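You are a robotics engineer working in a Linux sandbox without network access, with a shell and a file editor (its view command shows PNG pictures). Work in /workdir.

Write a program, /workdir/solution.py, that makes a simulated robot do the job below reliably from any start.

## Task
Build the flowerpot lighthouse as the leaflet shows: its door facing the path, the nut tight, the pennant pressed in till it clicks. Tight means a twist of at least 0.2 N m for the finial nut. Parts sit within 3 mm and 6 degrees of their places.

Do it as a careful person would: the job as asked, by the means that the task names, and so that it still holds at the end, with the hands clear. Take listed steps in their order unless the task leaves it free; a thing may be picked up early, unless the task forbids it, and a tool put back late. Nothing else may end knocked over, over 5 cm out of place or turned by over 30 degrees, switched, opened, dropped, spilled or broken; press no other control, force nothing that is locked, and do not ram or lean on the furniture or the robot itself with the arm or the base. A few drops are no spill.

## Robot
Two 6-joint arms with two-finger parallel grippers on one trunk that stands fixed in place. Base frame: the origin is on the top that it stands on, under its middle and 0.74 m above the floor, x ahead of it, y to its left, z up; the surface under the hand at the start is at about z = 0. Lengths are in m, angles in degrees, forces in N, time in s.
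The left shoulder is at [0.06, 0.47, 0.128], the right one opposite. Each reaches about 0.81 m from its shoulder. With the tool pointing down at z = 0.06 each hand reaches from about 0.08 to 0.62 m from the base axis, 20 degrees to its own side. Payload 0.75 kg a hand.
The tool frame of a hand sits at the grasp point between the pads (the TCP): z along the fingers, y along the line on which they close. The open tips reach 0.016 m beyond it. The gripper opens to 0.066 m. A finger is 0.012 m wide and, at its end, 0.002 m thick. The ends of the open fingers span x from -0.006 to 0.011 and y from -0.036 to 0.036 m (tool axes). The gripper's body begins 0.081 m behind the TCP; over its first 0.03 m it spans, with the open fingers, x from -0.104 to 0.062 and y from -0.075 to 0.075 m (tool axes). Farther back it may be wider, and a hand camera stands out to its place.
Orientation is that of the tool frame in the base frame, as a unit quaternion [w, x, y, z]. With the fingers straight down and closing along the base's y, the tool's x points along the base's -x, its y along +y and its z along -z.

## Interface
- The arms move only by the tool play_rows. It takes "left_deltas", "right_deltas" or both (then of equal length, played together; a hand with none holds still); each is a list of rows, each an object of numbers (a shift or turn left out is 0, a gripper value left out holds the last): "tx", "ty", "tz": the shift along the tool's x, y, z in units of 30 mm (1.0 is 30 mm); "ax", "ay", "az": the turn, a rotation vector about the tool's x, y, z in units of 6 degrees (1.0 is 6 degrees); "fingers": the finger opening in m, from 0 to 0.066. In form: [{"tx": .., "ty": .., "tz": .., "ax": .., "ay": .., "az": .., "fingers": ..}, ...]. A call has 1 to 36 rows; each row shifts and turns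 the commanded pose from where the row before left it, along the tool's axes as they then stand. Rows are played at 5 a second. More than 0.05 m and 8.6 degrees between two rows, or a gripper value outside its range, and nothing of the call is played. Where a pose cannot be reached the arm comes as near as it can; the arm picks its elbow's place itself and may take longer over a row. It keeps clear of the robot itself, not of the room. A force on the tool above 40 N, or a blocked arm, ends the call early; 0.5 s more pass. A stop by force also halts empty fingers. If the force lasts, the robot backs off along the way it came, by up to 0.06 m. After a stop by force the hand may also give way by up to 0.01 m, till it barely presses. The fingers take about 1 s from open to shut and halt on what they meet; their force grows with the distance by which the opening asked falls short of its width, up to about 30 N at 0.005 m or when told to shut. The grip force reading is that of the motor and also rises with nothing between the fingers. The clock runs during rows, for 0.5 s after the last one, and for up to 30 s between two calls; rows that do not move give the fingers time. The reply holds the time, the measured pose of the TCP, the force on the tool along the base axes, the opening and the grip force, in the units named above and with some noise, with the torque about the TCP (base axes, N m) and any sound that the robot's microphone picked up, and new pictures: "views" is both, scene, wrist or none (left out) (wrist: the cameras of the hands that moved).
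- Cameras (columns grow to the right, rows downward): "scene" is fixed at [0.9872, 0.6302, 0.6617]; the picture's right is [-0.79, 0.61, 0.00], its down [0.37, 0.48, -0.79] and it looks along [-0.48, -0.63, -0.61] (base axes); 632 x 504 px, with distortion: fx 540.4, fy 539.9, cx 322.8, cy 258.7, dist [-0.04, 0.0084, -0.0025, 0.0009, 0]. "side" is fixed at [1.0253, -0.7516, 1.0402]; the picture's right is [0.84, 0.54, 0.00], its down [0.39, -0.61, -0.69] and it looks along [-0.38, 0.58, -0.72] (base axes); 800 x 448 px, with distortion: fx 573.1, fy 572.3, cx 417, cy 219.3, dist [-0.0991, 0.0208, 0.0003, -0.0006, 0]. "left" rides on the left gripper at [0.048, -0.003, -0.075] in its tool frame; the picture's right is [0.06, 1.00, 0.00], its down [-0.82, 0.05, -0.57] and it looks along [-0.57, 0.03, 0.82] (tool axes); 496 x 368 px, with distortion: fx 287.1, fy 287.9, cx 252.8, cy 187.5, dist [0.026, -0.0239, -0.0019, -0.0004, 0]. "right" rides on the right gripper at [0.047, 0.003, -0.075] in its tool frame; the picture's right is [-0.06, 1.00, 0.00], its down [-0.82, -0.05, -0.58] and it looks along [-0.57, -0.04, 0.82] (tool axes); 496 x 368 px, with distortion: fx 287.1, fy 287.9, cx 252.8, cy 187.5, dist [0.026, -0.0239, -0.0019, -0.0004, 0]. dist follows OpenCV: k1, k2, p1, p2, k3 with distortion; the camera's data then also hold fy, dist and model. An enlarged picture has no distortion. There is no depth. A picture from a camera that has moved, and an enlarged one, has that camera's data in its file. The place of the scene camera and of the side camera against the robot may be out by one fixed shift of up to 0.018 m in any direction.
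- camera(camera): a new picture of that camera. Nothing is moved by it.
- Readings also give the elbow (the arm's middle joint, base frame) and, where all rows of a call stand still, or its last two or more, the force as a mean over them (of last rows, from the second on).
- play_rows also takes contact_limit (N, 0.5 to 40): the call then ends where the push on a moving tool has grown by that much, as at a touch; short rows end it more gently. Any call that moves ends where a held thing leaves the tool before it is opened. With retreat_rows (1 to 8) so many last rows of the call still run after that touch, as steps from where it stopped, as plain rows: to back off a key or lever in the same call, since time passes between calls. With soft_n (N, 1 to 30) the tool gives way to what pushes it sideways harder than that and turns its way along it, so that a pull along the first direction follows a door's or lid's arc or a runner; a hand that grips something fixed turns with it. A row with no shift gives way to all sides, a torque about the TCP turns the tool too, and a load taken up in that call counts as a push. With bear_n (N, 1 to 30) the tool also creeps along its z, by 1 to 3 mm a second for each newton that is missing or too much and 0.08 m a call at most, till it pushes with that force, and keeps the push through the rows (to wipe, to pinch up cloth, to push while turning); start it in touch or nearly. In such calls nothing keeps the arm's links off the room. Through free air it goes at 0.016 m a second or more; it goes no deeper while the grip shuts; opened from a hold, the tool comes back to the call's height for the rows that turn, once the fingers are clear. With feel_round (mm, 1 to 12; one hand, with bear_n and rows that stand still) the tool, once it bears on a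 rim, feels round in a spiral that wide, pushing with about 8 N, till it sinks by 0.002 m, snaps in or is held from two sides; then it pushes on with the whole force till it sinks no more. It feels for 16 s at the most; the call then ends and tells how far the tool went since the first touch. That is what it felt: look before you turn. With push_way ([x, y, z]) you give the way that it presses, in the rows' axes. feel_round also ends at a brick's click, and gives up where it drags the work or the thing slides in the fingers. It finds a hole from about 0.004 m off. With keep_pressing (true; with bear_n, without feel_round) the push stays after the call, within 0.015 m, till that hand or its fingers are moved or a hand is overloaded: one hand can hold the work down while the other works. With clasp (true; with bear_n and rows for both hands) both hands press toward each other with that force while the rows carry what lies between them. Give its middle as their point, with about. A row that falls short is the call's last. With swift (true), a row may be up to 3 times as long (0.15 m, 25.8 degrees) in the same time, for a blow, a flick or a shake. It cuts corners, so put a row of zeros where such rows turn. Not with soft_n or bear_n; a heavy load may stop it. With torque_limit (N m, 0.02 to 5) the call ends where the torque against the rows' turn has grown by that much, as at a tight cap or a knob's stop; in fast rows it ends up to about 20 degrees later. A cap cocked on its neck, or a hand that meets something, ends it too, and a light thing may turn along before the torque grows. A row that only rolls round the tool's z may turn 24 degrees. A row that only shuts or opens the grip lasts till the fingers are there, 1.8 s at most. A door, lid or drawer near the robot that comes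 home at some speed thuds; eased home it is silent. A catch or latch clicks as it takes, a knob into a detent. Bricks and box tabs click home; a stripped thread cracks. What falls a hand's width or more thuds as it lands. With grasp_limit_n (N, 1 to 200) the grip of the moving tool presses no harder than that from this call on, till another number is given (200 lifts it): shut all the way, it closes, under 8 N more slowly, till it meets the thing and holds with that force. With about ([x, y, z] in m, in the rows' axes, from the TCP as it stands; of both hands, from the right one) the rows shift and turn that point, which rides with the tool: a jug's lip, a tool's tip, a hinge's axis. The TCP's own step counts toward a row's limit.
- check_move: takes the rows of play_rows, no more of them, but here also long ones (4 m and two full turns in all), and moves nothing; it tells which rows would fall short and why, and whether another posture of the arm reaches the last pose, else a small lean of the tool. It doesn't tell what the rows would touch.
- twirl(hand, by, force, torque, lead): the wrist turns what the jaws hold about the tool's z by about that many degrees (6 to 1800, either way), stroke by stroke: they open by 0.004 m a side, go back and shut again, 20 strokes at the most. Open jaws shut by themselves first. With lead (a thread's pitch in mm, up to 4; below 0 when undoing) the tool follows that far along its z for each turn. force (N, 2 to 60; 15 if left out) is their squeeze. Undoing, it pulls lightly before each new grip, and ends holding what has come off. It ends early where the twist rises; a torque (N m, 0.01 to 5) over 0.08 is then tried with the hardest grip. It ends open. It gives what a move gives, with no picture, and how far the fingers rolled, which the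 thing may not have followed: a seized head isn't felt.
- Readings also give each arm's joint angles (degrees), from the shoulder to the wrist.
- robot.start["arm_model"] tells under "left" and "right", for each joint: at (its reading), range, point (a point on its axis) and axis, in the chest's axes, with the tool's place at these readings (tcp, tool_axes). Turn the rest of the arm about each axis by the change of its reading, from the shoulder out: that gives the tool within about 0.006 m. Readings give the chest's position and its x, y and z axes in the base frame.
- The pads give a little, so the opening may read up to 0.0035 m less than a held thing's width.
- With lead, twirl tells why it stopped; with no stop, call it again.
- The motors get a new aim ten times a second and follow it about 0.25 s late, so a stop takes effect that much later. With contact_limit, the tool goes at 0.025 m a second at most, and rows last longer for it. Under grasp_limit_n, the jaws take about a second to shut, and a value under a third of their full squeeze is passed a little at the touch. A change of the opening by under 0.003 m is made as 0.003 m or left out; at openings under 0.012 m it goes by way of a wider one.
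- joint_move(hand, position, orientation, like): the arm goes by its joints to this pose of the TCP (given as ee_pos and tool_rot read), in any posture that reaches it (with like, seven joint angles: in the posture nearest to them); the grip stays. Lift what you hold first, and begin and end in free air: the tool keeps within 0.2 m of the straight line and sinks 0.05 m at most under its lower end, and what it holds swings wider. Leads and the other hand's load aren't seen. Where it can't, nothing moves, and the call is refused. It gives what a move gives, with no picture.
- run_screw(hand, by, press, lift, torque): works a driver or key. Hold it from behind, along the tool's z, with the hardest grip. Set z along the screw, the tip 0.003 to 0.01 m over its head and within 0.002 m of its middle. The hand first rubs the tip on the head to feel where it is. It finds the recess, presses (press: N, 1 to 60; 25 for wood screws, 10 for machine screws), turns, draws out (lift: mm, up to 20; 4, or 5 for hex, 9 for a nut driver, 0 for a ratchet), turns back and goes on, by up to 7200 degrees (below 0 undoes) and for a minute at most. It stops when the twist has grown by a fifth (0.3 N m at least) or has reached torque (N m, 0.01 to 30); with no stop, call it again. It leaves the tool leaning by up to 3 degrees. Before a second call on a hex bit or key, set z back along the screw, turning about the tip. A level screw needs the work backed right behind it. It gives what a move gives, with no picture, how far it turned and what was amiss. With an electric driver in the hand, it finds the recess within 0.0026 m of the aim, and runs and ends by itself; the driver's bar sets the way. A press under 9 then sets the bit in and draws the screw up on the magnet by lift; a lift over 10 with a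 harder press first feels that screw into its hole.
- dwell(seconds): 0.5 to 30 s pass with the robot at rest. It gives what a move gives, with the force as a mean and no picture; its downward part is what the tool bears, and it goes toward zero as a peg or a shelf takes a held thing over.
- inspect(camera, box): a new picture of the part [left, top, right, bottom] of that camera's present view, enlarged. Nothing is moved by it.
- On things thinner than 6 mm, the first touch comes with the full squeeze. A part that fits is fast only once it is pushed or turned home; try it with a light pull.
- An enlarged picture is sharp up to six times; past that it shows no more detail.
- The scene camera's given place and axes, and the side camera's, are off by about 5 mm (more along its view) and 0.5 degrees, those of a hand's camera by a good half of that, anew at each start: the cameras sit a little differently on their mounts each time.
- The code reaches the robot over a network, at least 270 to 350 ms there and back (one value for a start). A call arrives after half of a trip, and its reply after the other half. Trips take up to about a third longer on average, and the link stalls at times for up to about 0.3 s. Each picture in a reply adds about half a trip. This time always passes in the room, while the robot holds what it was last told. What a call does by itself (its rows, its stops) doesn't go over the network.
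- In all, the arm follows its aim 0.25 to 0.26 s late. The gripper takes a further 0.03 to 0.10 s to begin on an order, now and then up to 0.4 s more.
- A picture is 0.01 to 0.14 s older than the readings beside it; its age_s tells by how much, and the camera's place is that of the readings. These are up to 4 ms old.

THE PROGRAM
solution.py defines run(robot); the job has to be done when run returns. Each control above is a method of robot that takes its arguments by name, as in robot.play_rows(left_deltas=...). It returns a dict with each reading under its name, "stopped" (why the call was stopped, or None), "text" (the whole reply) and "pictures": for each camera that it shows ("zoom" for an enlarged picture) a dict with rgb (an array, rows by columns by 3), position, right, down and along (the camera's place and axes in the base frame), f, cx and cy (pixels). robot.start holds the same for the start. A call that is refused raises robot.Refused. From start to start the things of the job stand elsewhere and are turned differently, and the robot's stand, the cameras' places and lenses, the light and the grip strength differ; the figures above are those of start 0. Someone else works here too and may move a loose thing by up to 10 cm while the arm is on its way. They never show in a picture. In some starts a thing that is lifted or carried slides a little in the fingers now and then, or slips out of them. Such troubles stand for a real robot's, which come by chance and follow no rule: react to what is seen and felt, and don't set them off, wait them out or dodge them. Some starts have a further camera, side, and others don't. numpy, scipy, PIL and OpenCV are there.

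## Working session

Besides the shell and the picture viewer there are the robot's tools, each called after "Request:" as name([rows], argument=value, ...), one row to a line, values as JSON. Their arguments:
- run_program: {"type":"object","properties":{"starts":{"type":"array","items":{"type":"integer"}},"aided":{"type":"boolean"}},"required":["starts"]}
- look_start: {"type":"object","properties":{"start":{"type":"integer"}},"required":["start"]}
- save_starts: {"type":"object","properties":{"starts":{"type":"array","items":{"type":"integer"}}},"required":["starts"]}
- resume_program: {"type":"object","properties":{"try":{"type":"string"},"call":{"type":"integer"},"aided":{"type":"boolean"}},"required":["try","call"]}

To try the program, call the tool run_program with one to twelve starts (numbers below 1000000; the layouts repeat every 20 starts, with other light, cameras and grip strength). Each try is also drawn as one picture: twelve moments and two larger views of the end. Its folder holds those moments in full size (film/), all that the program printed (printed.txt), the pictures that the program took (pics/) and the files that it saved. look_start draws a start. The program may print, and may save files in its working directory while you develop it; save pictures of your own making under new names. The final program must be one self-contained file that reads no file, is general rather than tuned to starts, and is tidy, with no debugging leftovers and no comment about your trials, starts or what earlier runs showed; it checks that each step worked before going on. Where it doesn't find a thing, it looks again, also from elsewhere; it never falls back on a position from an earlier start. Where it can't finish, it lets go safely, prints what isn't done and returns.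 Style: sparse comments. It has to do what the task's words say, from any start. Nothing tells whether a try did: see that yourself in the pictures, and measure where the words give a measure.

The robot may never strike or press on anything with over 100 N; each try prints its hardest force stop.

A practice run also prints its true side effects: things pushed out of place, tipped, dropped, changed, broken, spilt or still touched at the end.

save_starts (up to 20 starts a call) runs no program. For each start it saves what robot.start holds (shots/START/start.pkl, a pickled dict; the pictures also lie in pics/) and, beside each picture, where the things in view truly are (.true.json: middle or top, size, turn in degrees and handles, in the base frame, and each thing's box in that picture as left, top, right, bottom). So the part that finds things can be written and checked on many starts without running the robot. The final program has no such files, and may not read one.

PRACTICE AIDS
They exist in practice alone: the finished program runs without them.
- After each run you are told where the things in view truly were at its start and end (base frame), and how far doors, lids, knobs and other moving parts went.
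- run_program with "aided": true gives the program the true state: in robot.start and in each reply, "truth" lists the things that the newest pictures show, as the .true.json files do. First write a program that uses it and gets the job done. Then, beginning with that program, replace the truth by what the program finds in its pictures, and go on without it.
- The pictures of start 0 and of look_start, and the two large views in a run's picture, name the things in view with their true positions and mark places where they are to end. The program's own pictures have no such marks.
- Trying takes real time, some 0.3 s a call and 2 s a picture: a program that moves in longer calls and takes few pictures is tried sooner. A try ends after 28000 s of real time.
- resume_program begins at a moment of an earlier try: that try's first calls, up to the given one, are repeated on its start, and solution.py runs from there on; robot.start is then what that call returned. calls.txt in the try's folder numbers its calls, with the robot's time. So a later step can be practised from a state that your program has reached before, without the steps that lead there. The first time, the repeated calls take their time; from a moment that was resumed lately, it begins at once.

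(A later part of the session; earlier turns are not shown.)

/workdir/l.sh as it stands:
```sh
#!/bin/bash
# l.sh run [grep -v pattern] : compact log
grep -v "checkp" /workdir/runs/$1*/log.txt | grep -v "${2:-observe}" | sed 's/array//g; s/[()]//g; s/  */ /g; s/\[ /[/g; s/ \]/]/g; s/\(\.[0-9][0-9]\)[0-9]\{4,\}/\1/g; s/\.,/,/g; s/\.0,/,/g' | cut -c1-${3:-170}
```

```bash
cd /workdir; for s in 1 2 4 6 7 8 10 15 18; do echo == $s; ./l.sh 037_start$s"" "XXXX" 200 | grep -a " wind" | tail -4 | cut -d' ' -f4- | cut -c1-200; done
```

```text
== 1
[0. 0. 0.3] [24.2 23.3 23.3 23.3 23.3 23.3] [-0.2 0.5 -0.2 0.1 0.1 -0.2] False [-0.5 -1.7 -0.3] [0. 7. 1.] [[437, -1, 236.], -158, 0] [[437, -1, 116.
[0. -0. -0.1] [25.1 25.1 25.1 25.1 25.1 24.9] [-3.7 6.4 -0.1 0.2 0.1 -3.8] False [0.5 0.7 0.8] [2. 2. 6.] [[434, 5, 236.], 95, 0] [[434, 5, 116.], 17
[0. 0. -0.4] [24.2 24.2 23.3 23.3 23.3 23.3] [1. -2.3 -0.1 0. 0.2 -1.7] False [-0.8 -4.3 -0.7] [2. -13. 4.] [[435, 3, 236.], -24, 0] [[435, 3, 116.],
[0. -0. -0.6] [25.1 23.1 23.3 24.4] [-0.9 -2.9 -0.1 0.1 0.1 -2.6] True [0.5 -1.9 -0.1] [-2. -10. 10.] [[435, 0, 236.], -57, 0] [[435, 0, 116.], 169, 
== 2
[0. 0. -0.2] [24.8 24.8 24.8 24.8 24.8 24.8] [0.2 -0.2 0.1 0. -0. -0.] False [-1.2 1. -0.1] [12. 13. 1.] [[472, 11, 236.], -53, 0] [[472, 11, 116.], 7, 0]
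[0. 0. -0.6] [24. 23.2 23.2 23.2 23.2 23.2] [0.3 -0. -0.1 -0.3 -0. 0.] False [3.1 0. 3.7] [6. -4. -7.] [[472, 11, 236.], -170, 0] [[472, 11, 116.], 7, 0]
[0. 0. -0.7] [24.8 23.2 24.] [-0.1 -0.4 -0.1 -0. 0. -0.2] True [-0.1 -0.8 1.] [6. 8. 7.] [[472, 11, 236.], 171, 0] [[472, 11, 116.], 7, 0]
[-0. 0. -0.6] [24. 24.8] [0. -0.3 -0. -0. 0. -0.2] True [2.3 -3.2 0.5] [8. -4. 10.] [[472, 11, 236.], 169, 0] [[472, 11, 116.], 7, 0]
== 4
[0. -0. -0.1] [23.4 23.4 23.4 23.4 23.4 23.4] [-0.5 -0.1 0.1 -0. 0.2 -0.] False [-1.6 -0.9 0.4] [-4. 2. 8.] [[432, -15, 236.], -114, 0] [[432, -15, 116.], 174, 0]
[0. 0. -0.4] [25. 25. 25. 24.8 25. 25.] [-0.4 0. 0. -0.1 0.1 -0.] False [0.1 0.6 -0.1] [9. 6. 6.] [[432, -15, 236.], 137, 0] [[432, -15, 116.], 174, 0]
[0. 0. -0.6] [24. 24.2 24.6 24.4 23.6 25.2] [2. -4.6 0.1 -0.2 0.1 -2.4] True [-0.1 -2.5 -1.1] [-3. 1. 14.] [[434, -19, 236.], 85, 0] [[434, -19, 116.], 171, 0]
[-0. 0. -0.5] [23.2 25.2] [0. -0.6 0.2 -0.1 -0. 0.] True [-0.1 1.3 0.7] [-2. 2. 11.] [[434, -19, 236.], 83, 0] [[434, -19, 116.], 171, 0]
== 6
[-0. 0. 0.2] [25. 25. 25. 25. 25. 25.] [0.5 -0.4 0. -0. -0.1 -0.1] False [0.9 -0.3 0.1] [-18. -4. -1.] [[406, 26, 236.], 1, 0] [[406, 26, 116.], 74, 0]
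[0. -0. -0.2] [24. 23.3 23.3 23.3 23.3 23.3] [0.3 0.2 -0. -0.1 -0. -0.3] False [1. -1.5 0.2] [-5. 13. 6.] [[406, 27, 236.], -116, 0] [[406, 27, 116.], 73, 0]
[0. -0. -0.5] [25. 25. 25. 24. 23.3 23.3] [1.3 -1.2 -0.1 0. -0.1 -0.9] False [1.5 -1.2 -0.8] [-6. 4. 15.] [[407, 26, 236.], 155, 0] [[407, 26, 116.], 73, 0]
[-0. 0. -0.6] [25. 23.3 24.2] [0.8 -1. 0. -0. -0.1 -0.5] True [3.1 5.3 0.] [-5. 0. 10.] [[407, 25, 236.], 143, 0] [[407, 25, 116.], 72, 0]
== 7
[0. -0. 0.1] [24.1 23.4 23.3 23.3 23.3 23.3] [0.1 0.4 0.1 0. 0.1 -0.1] False [0. -3.4 -0.1] [4. -14. 7.] [[427, -23, 236.], 59, 0] [[427, -23, 116.], 176, 0]
[0. 0. -0.3] [24.9 24.9 24.9 24.9 24.9 24.9] [0.1 0.6 0. 0.1 0.1 0.1] False [-0.6 -2.5 1.1] [11. -3. 9.] [[427, -23, 236.], -49, 0] [[427, -23, 116.], 176, 0]
[0. 0. -0.5] [24.1 24.1 24. 24.8] [-0.1 0.4 0.1 0.1 0.1 0.] True [-1.3 -1.5 0.3] [-1. -4. 12.] [[427, -23, 236.], -107, 0] [[427, -23, 116.], 176, 0]
[-0. 0. -0.5] [23.8 23.6 25.] [-0.1 0.2 0.2 0.1 0.1 -0.] True [-0.1 0.8 0.5] [-14. 5. 7.] [[427, -23, 236.], -122, 0] [[427, -23, 116.], 176, 0]
== 8
[-0. 0. 0.3] [23.4 23.4 23.4 23.4 23.4 23.4] [-0.1 0.6 0. -0. 0.1 -0.1] False [0.4 -1.1 -1.8] [12. 9. 0.] [[430, -25, 236.], 18, 0] [[430, -25, 116.], 172, 0]
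[-0. 0. -0.2] [24.8 24.8 24.8 24.8 23.4 23.4] [0.2 0.2 -0. -0. 0. 0.2] False [0.4 -2.1 -2.] [-1. -15. -3.] [[430, -24, 236.], -72, 0] [[430, -24, 116.], 172, 0]
[0. 0. -0.3] [25.1 24.8 23.4 23.1 23.4 24.1] [-0.4 -3.3 -0. 0.1 -0.1 -2.3] True [1.1 -2. -2.3] [-15. 6. 18.] [[430, -28, 236.], -151, 0] [[430, -28, 116.], 169, 0]
[0. 0. -0.4] [24.1 24.4 24.4 24.1 24.8] [-0.9 -1.8 0.2 0.1 0.1 -1.6] True [1. -1.6 -0.7] [4. -2. 9.] [[429, -30, 236.], -158, 0] [[429, -30, 116.], 168, 0]
== 10
[0. -0. 0.2] [24.4 24.1 23.3 23.3 23.3 23.3] [0.6 0.3 0.5 0. 0. -0.6] False [-2.6 -2.4 0.7] [-7. 8. 0.] [[452, 0, 236.], -159, 0] [[452, 0, 116.], 155, 0]
[0. 0. 0.] [25. 25. 25. 25. 24.8 23.3] [0.7 0.3 0.5 0.2 -0.1 -0.6] False [-0.3 -0.5 0.8] [-1. 8. 0.] [[453, 0, 236.], 109, 0] [[453, 0, 116.], 155, 0]
[0. 0. -0.8] [25. 23.9 23.3 23.3 23.3 23.5] [-0.6 -0. 0.3 -0.1 -0.1 -7.5] True [0. -0.2 0.1] [-24. 18. 19.] [[452, 0, 236.], 24, 0] [[452, 0, 116.], 148, 0]
[-0. 0. -0.9] [24.8 23.7 25.] [0.2 0.4 0.2 -0. -0.1 0.2] True [0.7 1. 2.7] [1. 7. 22.] [[451, 0, 236.], 21, 0] [[451, 0, 116.], 148, 0]
== 15
[-0. 0. -0.] [23.4 23.4 23.4 23.4 23.6 23.4] [0.7 0.3 -0. 0.2 -0.1 -0.4] False [1.2 -1.5 -2.8] [4. -10. 8.] [[400, -70, 236.], -118, 0] [[400, -70, 116.], 71, 0]
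[-0. 0. -0.4] [25.1 25.1 25.1 25.1 25.1 23.4] [2.3 -1.8 -0.1 0.4 0. -1.7] False [0.2 -2.8 -1.4] [11. -5. 9.] [[402, -73, 236.], 148, 0] [[402, -73, 116.], 70, 0]
[-0. 0. -0.4] [25.1 24.1 23.4 23.9 23.9 21.7] [1.2 -7. 1.2 -0.1 -0.7 -6.1] True [2.6 -1. 1.] [1. 1. 9.] [[400, -79, 237.], 105, 1] [[402, -80, 117.], 64, 1]
[0. 0. -0.4] [25.3 23.4 25.1] [-0.7 0.6 0.3 0.2 0.2 0.] True [0.1 -0.3 2.7] [0. 18. 18.] [[404, -81, 236.], 102, 0] [[404, -81, 116.], 64, 0]
== 18
[0. 0. 0.3] [24.2 23.3 23.3 23.3 23.3 23.3] [-0.2 0.5 -0.2 0.1 0.1 -0.2] False [-0.5 -1.7 -0.3] [0. 7. 1.] [[437, -1, 236.], -158, 0] [[437, -1, 116.], 177, 0]
[0. -0. -0.1] [25.1 25.1 25.1 25.1 25.1 24.9] [-3.7 6.4 -0.1 0.2 0.1 -3.8] False [0.5 0.7 0.8] [2. 2. 6.] [[434, 5, 236.], 95, 0] [[434, 5, 116.], 174, 0]
[0. 0. -0.4] [24.2 24.2 23.3 23.3 23.3 23.3] [1. -2.3 -0.1 0. 0.2 -1.7] False [-0.8 -4.3 -0.7] [2. -13. 4.] [[435, 3, 236.], -24, 0] [[435, 3, 116.], 172, 0]
[0. -0. -0.6] [25.1 23.1 23.3 24.4] [-0.9 -2.9 -0.1 0.1 0.1 -2.6] True [0.5 -1.9 -0.1] [-2. -10. 10.] [[435, 0, 236.], -57, 0] [[435, 0, 116.], 169, 0]
```

```bash
cd /workdir; ls; wc -l src/*.py; cat build.sh; cat dev/full.py
```

```text
__pycache__
build.sh
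dev
l.sh
mont.py
pics
ref
runs
shots
solution.py
src
start0
v.sh
   277 src/a_geom.py
    70 src/b_shapes.py
   463 src/c_vision.py
   304 src/d_arm.py
   217 src/e_room.py
   182 src/f_survey.py
   323 src/g_plan.py
   408 src/h_job.py
  2244 total
#!/bin/bash
# build.sh dev/exp.py -> development build; build.sh -> final build
cd /workdir
if [ -n "$1" ]; then cat src/*.py dev/harness.py $1 > solution.py; else cat src/*.py | grep -v '# DEV$' > solution.py; fi
python3 -m py_compile solution.py && wc -l solution.py
LIMIT=dict(picks=5,troubles=5)
def limited():
    picks=collections.Counter(); pick,recover=Builder.pick,Builder.recover
    def p(s,part,plan):
        picks[part]+=1
        if picks[part]>LIMIT['picks']: raise RuntimeError('dev limit: picks')
        pick(s,part,plan)
    def r(s):
        picks['t']+=1
        if picks['t']>LIMIT['troubles']: raise RuntimeError('dev limit: troubles')
        recover(s)
    Builder.pick,Builder.recover=p,r
def dev_main(robot): limited(); real_run(robot)
```

```bash
cd /workdir; cat src/h_job.py
```

```text
# ---------------------------------------------------------------- the job

ON_TABLE = np.r_[0.7 * MM, 0.7 * MM, 0.2 * MM, 0.05 * DEG, 0.05 * DEG, 0.3 * DEG]
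ON_THREAD = np.r_[0.4 * MM, 0.4 * MM, 0.7 * MM, 0.1 * DEG, 0.1 * DEG, 0.1 * DEG]
PITCH, HARDEST = 1.25 * MM, 200
FORCES = {"base": HARDEST, "nut": 20, "pennant": HARDEST}


class Builder(Survey):
    """Puts the parts together in the leaflet's order."""

    def __init__(self, robot):
        super().__init__(robot)
        self.steps, self.done, self.plan = {}, [], None

    @property
    def todo(self):
        return [(step, part) for part, step in self.steps.items() if part not in self.done]

    def build(self):
        self.persist(self.survey)
        for step in STEPS:
            self.steps[next(t for t in self.things + self.lost if t.name == step.name and t not in self.steps)] = step
        CHECK(self, "surveyed")  # DEV
        self.finish()

    def finish(self):
        for _ in range(2 * len(STEPS)):
            if not self.todo:
                self.persist(self.inspect)
                if not self.todo:
                    return
            self.persist(self.mount, *self.todo[0])
            CHECK(self, self.done[-1].name)  # DEV

    def persist(self, job, *arguments):
        for attempt in range(7):
            try:
                if attempt:
                    self.recover()
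                return job(*arguments)
            except Trouble as trouble:
                print(trouble)
                say("TROUBLE", trouble, traceback.extract_tb(trouble.__traceback__)[1:][-4:] and [f.name for f in traceback.extract_tb(trouble.__traceback__)])  # DEV
        raise Trouble("giving up")

    def inspect(self):
        for arm in self.arms:
            self.park(arm)
        self.review(self.base.middle)

    def find(self, thing):
        super().find(thing)
        if thing in self.done and thing in self.things and self.seated(thing):
            thing.ride(self.base)
        elif thing in self.done:
            self.done.remove(thing)

    def mount(self, step, part):
        self.review(self.base.middle)
        if part in self.things and not self.seated(part):
            self.review(part.middle)
        for thing in [t for t in self.lost if t is part or t.name == "base"]:
            self.find(thing)
            if thing in self.lost:
                raise Trouble(f"the {thing.name} is nowhere to be seen")
        for _ in range(4):
            if not self.seated(part):
                if part.name in ("tree", "hut", "large"):
                    self.arrange_base()
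                self.move(step, part)
        if not self.seated(part):
            raise Trouble(f"the {part.name} does not reach its seat")
        part.ride(self.base)
        if last_touch := {"large": self.face_path, "nut": self.tighten, "pennant": self.press_home}.get(part.name):
            last_touch(part)
        self.done.append(part)
        say("DONE", part.name, self.offset(part) / MM, tilt_of(part.local) / DEG, yaw_of(part.local) / DEG)  # DEV

    def offset(self, part):
        """Where a part's mouth is, from where it will be when the part is seated."""
        step = self.steps[part]
        return carry(inv(self.base.pose) @ part.pose, UP * step.mouth) - step.seat - UP * step.mouth

    def seated(self, part):
        off, at = self.offset(part), inv(self.base.pose) @ part.pose
        if part.name in ("nut", "pennant"):
            return norm(off[:2]) < 3 * MM and abs(off[2]) < 0.01 and tilt_of(at) < 10 * DEG
        askew = part.name == "hut" and abs(np.sin(yaw_of(at))) > 0.08
        return norm(off[:2]) < 2 * MM and abs(off[2]) < 2 * MM and tilt_of(at) < 4.5 * DEG and not askew

    def guesses(self, thing):
        if thing not in self.done + [part for _, part in self.todo[:1]]:
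            return [thing.pose]
        step, spin = self.steps[thing], rz(yaw_of(inv(self.base.pose) @ thing.pose) * (thing.name != "hut"))
        return [thing.pose] + [self.base.pose @ pose(spin, step.seat + UP * z) for z in np.arange(0, step.depth, 7 * MM)]

    # ------------------------------------------------------------ taking and leaving

    def approach(self, arm, part, grasp, turn):
        self.make_way(arm)
        self.travel(arm, arm.solve(backed(grasp.at(part.pose, turn))), grasp.opening(turn))
        arm.anchor()
        loose = {thing: 2 * ON_TABLE if thing is self.base else spread(1.5, 2) for thing in part.lineage()[::-1]}
        views = self.observe(arm, part.middle, loose, max(part.shape.size * 0.8, 0.06))
        goal = grasp.at(part.pose, turn)
        if part.name == "large":
            find_door(part, views, self.things)
        near = shifted(backed(goal, 0.014), UP * 2 * MM)
        arm.slide(near)
        arm.settle(near, 2 * MM, 3 * MM, 2 * DEG)
        arm.slide(goal)
        arm.settle(goal, 1.2 * MM, 1.5 * MM, 2 * DEG, tries=5)
        say("   at grasp", gap(goal, arm.hand.pose) / spread(1, 1), arm.force)  # DEV

    def seize(self, arm, part, grasp, turn, force):
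        arm.grip(0, force)
        say("   shut", arm.opening / MM, grasp.span(turn) / MM, arm.force, PX[0].last[arm.name + "_gripper_force"])  # DEV
        if not -4.5 * MM < arm.opening - grasp.span(turn) < 6 * MM:
            arm.grip(grasp.opening(turn))
            raise Trouble(f"the {part.name} is not between the fingers")
        if part.name == "hut":
            part.pose = part.pose @ pose(rz(skew(turn)))
        if part.lineage()[-1] is not self.base:
            held = inv(arm.hand.pose) @ part.pose
            part.pose = arm.hand.pose @ shifted(held, -carry(held, UP * grasp.height) * [0, 1, 0])
        part.ride(arm.hand)
        arm.held = part

    def pick(self, part, plan):
        arm, self.plan = plan.arm, plan
        say("PLAN", part.name, arm.name, round(plan.cost, 1), "lean", round(plan.grasp.lean / DEG), plan.grasp.flip, plan.grasp.height / MM, round(plan.turn / DEG), round(plan.end_turn / DEG), plan.end.at[:3, 3] / MM)  # DEV
        part.pose = plan.start.at
        self.approach(arm, part, plan.grasp, plan.turn)
        self.seize(arm, part, plan.grasp, plan.turn, FORCES.get(part.name, 15))

    def let_go(self, arm):
        """Eases the grip, so that the part finds its own rest, then opens the fingers and draws them back."""
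        for opening in arm.opening + np.array([5, 14]) * MM:
            arm.play([arm.aim] * 4, opening)
        if arm.held:
            arm.held.ride(None)
        arm.held = None
        arm.slide(backed(arm.hand.pose))

    def move(self, step, part):
        """Takes a part to its seat, or to a station on the way there."""
        if part.name == "large":
            find_door(part, self.watch(part.middle, 0.06), self.things)
        seat = seat_place(self.things, part, self.base.pose, step)
        if not (plan := plan_part(self.arms, self.things, part, seat)):
            raise Trouble(f"no hand can take the {part.name}")
        arm = plan.arm
        self.pick(part, plan)
        arm.slide(shifted(arm.hand.pose, UP * plan.start.rise))
        if plan.end is seat:
            self.insert(arm, part, plan.grasp.at(seat.at, plan.end_turn))
        else:
            self.set_down(arm, plan.end.at, plan.grasp.at(plan.end.at, plan.end_turn))
        self.let_go(arm)
        if plan.end is seat and part.name not in ("nut", "pennant"):
            part.pose = shifted(part.pose, -UP * self.offset(part)[2])
        self.observe(arm, part.middle, {part: spread(1.5, 2.5), self.base: ON_TABLE}, 0.07)
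        say("   left at", self.offset(part) / MM, tilt_of(part.pose) / DEG)  # DEV

    def set_down(self, arm, at, hand):
        """Rests what is held at a pose; the hand's planned pose tells how it is turned."""
        part = arm.held
        self.travel(arm, arm.solve(shifted(hand, UP * 0.04)))
        with contextlib.suppress(Trouble):
            self.observe(arm, part.middle - UP * 0.015, {part: spread(1.5, 3)}, 0.07)
        held = hand @ part.local
        goal = pose(swing(held[:3, 2], at[:3, 2]) @ held[:3, :3], at[:3, 3]) @ inv(part.local)
        if (q := arm.solve(goal)) is None or self.obstacles(arm).clearance(arm, q, arm.opening) < -MM:
            goal = shifted(hand, UP * max(at[2, 3] - held[2, 3], 0))
        arm.slide(shifted(goal, UP * 7 * MM))
        arm.settle(shifted(goal, UP * 6 * MM), 2 * MM, 2.5 * MM, 1 * DEG)
        arm.lower(goal)

    def insert(self, arm, part, hand):
        """Brings what is held over its seat, lines it up by eye and lets it down."""
        step, base = self.steps[part], self.base
        arrival, self.link.heard = inv(base.pose) @ hand, ""

        def raised(height):
            spin = yaw_of(arrival @ part.local)
            right = np.round(spin / np.pi) * np.pi if part.name == "hut" else 0
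            if part.name in ("hut", "large", "pennant") and abs(spin - right) < 12 * DEG:
                spin = right
            return base.pose @ pose(rz(spin), step.seat + UP * height) @ inv(part.local)

        def look(sigma):
            point = carry(base.pose, step.seat + UP * (self.offset(part)[2] + part.shape.middle[2] / 2))
            self.observe(arm, point, {part: sigma, base: ON_TABLE})
            say("   seen", (self.offset(part) - UP * step.depth) / MM, tilt_of(part.pose) / DEG, arm.force)  # DEV

        self.travel(arm, arm.solve(raised(step.depth + step.mouth + 0.02)))
        look(spread(1.5, 3))
        if (q := arm.solve(raised(0))) is None or self.obstacles(arm).clearance(arm, q, arm.opening) < -2 * MM:
            raise Trouble(f"the {part.name} sits badly in the fingers")
        for _ in range(9):
            if self.offset(part)[2] > step.depth + 10 * MM:
                arm.slide(raised(step.depth + 6 * MM))
            arm.settle(raised(step.depth + 4 * MM), 0.5 * MM, 2 * MM, 1.2 * DEG, carry(part.pose, UP * step.mouth))
            look(spread(0.5, 1))
            if norm(self.offset(part)[:2]) > 1 * MM:
                continue
            arm.slide(raised(step.depth - 10 * MM), 4 * MM, learn=0)
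            look(spread(1, 2))
            if self.offset(part)[2] < step.depth - step.caught:
                break
            arm.slide(shifted(arm.hand.pose, UP * 5 * MM))
        else:
            raise Trouble(f"the {part.name} does not go in")
        if part.name == "nut":
            self.start_thread(arm, part)
        elif part.name == "pennant":
            self.push(arm, 9)
        elif step.depth > 0.02:
            arm.slide(raised(5 * MM), learn=0)
            arm.lower(raised(0))
        say("   seat", self.offset(part) / MM, arm.force)  # DEV

    def arrange_base(self):
        """Carries the base, by its rod, to where both hands reach it well."""
        base = self.base
        for _ in range(3):
            if not (plan := plan_base(self.arms, self.things, base, [t for t in self.todo if t[1] in self.things])):
                return
            arm, bias = plan.arm, plan.arm.bias
            self.pick(base, plan)
            way = [at @ inv(base.local) for at in base_way(base.pose, plan.end.at)]
            lifted = shifted(arm.hand.pose, UP * BASE_LIFT)
            arm.bear(UP * 6)
            arm.slide(lifted, 4 * MM)
            arm.settle(lifted, 4 * MM, 3 * MM, 2 * DEG)
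            say("   lifted", gap(lifted, arm.hand.pose) / spread(1, 1), arm.force)  # DEV
            arm.follow(list(itertools.accumulate(way, lambda q, M: arm.chain.refine(M, q), initial=arm.q))[1:])
            arm.lower(plan.end.at @ inv(base.local))
            arm.bear(np.zeros(3))
            arm.bias = bias
            self.let_go(arm)
            self.sight_base(arm)
            say("   base", gap(plan.end.at, base.pose) / spread(1, 1))  # DEV

    def sight_base(self, arm):
        lay_flat(self.base, [])
        self.observe(arm, self.base.middle, {self.base: spread(3, 2) * FLAT}, 0.14)

    # ------------------------------------------------------------ turning and pressing

    def stroke(self, part):
        """Turns a part on the rod, by one stroke, toward the way that the leaflet shows."""
        arm, grasp, turn, most = plan_stroke(self.arms, grasps(part.name), self.things, part, -yaw_of(part.local))
        self.approach(arm, part, grasp, turn)
        M, axis, angle = arm.hand.pose, part.pose[:3, 3], np.clip(-yaw_of(part.local), *sorted((0, most)))
        say("STROKE", part.name, arm.name, round(grasp.lean / DEG), grasp.flip, round(most / DEG), round(angle / DEG, 1))  # DEV
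        self.seize(arm, part, grasp, turn, 15)
        arm.swivel(M, axis, angle)
        arm.settle(turned_about(M, rz(angle), axis), 1.5 * MM, 3 * MM, 0.8 * DEG, tries=3)
        self.let_go(arm)
        part.ride(self.base)
        part.local = pose(rz(yaw_of(part.local)), self.steps[part].seat)
        return self.observe(arm, part.middle, {self.base: 2 * ON_TABLE, part: spread(1, 3)}, 0.08)

    def face_path(self, pot):
        views = self.watch(pot.middle, 0.06)
        for _ in range(10):
            if not find_door(pot, views, self.things):
                door = carry(pot.pose, DOOR_MIDLINE[3])
                arm, q = self.vantage(door, -pot.pose[:3, 1])
                self.make_way(arm)
                self.travel(arm, q, WIDE)
                views = views + self.observe(arm, pot.middle, {self.base: ON_TABLE, pot: spread(0.5, 0.5)})
                views = [view.frozen() for view in views]
            elif abs(yaw_of(pot.local)) > 2.5 * DEG:
                views = self.stroke(pot)
            else:
                return
        raise Trouble("the door does not face the path")

    def start_thread(self, arm, nut):
        """Gives the nut its first stroke while it is still held."""
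        _, grasp, turn, angle = plan_stroke([arm], [self.plan.grasp], self.things, nut, -np.pi)
        M, axis = arm.hand.pose, nut.pose[:3, 3]
        back = wrap(turn - yaw_of(inv(nut.local) @ inv(grasp.hand)))
        arm.swivel(M, axis, back, MM, learn=0)
        arm.swivel(turned_about(M, rz(back), axis), axis, angle, 3 * MM, learn=0)
        say("   first stroke", round(back / DEG), round(angle / DEG))  # DEV

    def wind(self, arm, nut, M, angle):
        """One stroke on the nut; tells whether it forced the pads apart or took the base along."""
        axis, stood = nut.pose[:3, 3], self.base.pose
        stops = angle * (np.arange(1, 6) / 5 if self.offset(nut)[2] < 1.2 * MM else np.ones(1))
        arm.grip(0, HARDEST)
        reached, narrowest, tight = 0, arm.opening, False
        openings = [arm.opening]  # DEV
        if not 20 * MM < arm.opening < 29 * MM:
            raise Trouble("the nut is not between the fingers")
        for stop in stops:
            arm.swivel(turned_about(M, rz(reached), axis), axis, stop - reached, learn=0)
            reached, narrowest = stop, min(narrowest, arm.opening)
            openings.append(arm.opening)  # DEV
            if len(stops) > 1:
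                self.observe(arm, self.base.middle, {self.base: ON_TABLE * [2, 2, 1, 1, 1, 10]}, 0.14)
                tight = arm.opening > narrowest + 0.6 * MM or gap(stood, self.base.pose)[5] < -5 * DEG
                if tight or arm.opening < 22 * MM:
                    break
        say("   wind", self.offset(nut) / MM, np.array(openings) / MM, gap(stood, self.base.pose) / spread(1, 1), tight, arm.force, arm.moment * 100, TRUE("nut"), TRUE("base"))  # DEV
        arm.grip(0.039)
        arm.swivel(turned_about(M, rz(reached), nut.pose[:3, 3]), nut.pose[:3, 3], -reached)
        return tight

    def tighten(self, nut):
        nut.local = pose(p=UP * nut.local[2, 3])
        arm, grasp, turn, angle = plan_stroke(self.arms, grasps("nut"), self.things, nut, -np.pi)
        say("WIND", arm.name, round(grasp.lean / DEG), grasp.flip, grasp.height / MM, round(angle / DEG))  # DEV
        heading, start, refusals = yaw_of(nut.pose) + turn, self.offset(nut)[2], 0
        self.approach(arm, nut, grasp, turn)
        for strokes in itertools.count(1):
            nut.local = pose(p=UP * nut.local[2, 3])
            M = grasp.at(pose(p=nut.pose[:3, 3]), heading)
            arm.settle(M, 0.8 * MM, 2 * MM, 3 * DEG, tries=3)
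            refusals += self.wind(arm, nut, M, angle)
            if refusals == 2:
                self.let_go(arm)
                return self.sight_base(arm)
            self.observe(arm, nut.middle - UP * 0.02, {self.base: 2 * ON_TABLE, nut: ON_THREAD})
            if strokes * -angle / (2 * np.pi) * PITCH > start - self.offset(nut)[2] + 3 * MM:
                raise Trouble("the nut does not get tighter")

    @property
    def clicked(self):
        return "snap" in self.link.heard or "click" in self.link.heard

    def push(self, arm, most):
        """Presses down ever harder, till a click, a slip or that force."""
        start, rest = arm.hand.pose, arm.force[2]
        for force in np.arange(3, most + 12, 2):
            arm.bear(-UP * force)
            slip = gap(start, arm.hand.pose)
            say("   push", force, slip / spread(1, 1), arm.force, self.link.heard)  # DEV
            if self.clicked or arm.force[2] - rest > most or norm(slip[:2]) > 4 * MM or slip[2] < -14 * MM:
                break
        arm.bear(np.zeros(3))

    def press_home(self, pennant):
        for _ in range(4):
            if abs(yaw_of(pennant.local)) > 3.5 * DEG and not self.clicked:
                self.stroke(pennant)
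        if self.clicked:
            return
        CHECK(self, "flag")  # DEV
        arm, heading = plan_press(self.arms, pennant)
        self.make_way(arm)
        self.travel(arm, arm.solve(pressing(pennant, heading, 0.03)), 0)
        for height in (8 * MM, 3 * MM):
            self.observe(arm, pennant.middle, {self.base: ON_TABLE, pennant: spread(1, 1)})
            arm.slide(pressing(pennant, heading, height))
            arm.settle(pressing(pennant, heading, height), 0.6 * MM, 2 * MM)
        arm.lower(pressing(pennant, heading, 0))
        self.push(arm, 32)
        arm.slide(shifted(arm.hand.pose, UP * 0.03))
        if not self.clicked:
            raise Trouble("the pennant has not clicked")

    # ------------------------------------------------------------ after trouble

    def give_back(self, arm):
        """Leaves what is held on the rod, on the table or where it came from."""
        part, plan = arm.held, self.plan
        arm.grip(0)
        if arm.opening < 3 * MM:
            arm.held = None
            self.lose(part)
            arm.slide(shifted(arm.hand.pose, UP * np.clip(0.12 - arm.hand.pose[2, 3], 0.01, 0.06)))
            return
        if part is self.base:
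            arm.lower(shifted(arm.hand.pose, -UP * part.pose[2, 3]))
        elif norm(self.offset(part)[:2]) > 4 * MM or self.offset(part)[2] > self.steps[part].depth - MM:
            arm.slide(shifted(arm.hand.pose, UP * 0.02))
            place, turn = plan_return(self.things, part, plan)
            self.set_down(arm, place.at, plan.grasp.at(place.at, turn))
        self.let_go(arm)

    def recover(self):
        """Gets both hands empty and clear."""
        for arm in self.arms:
            arm.bear(np.zeros(3))
            if arm.held:
                self.give_back(arm)
            elif self.obstacles(arm).clearance(arm, arm.q, arm.opening) < 8 * MM:
                self.let_go(arm)
        for arm in self.arms:
            self.park(arm)


def run(robot):
    builder = Builder(robot)
    try:
        builder.build()
    except Trouble:
        with contextlib.suppress(Trouble):
            builder.recover()
    if missing := [step.name for step, _ in builder.todo] if builder.steps else PARTS:
        print("Not done:", ", ".join(missing))
```

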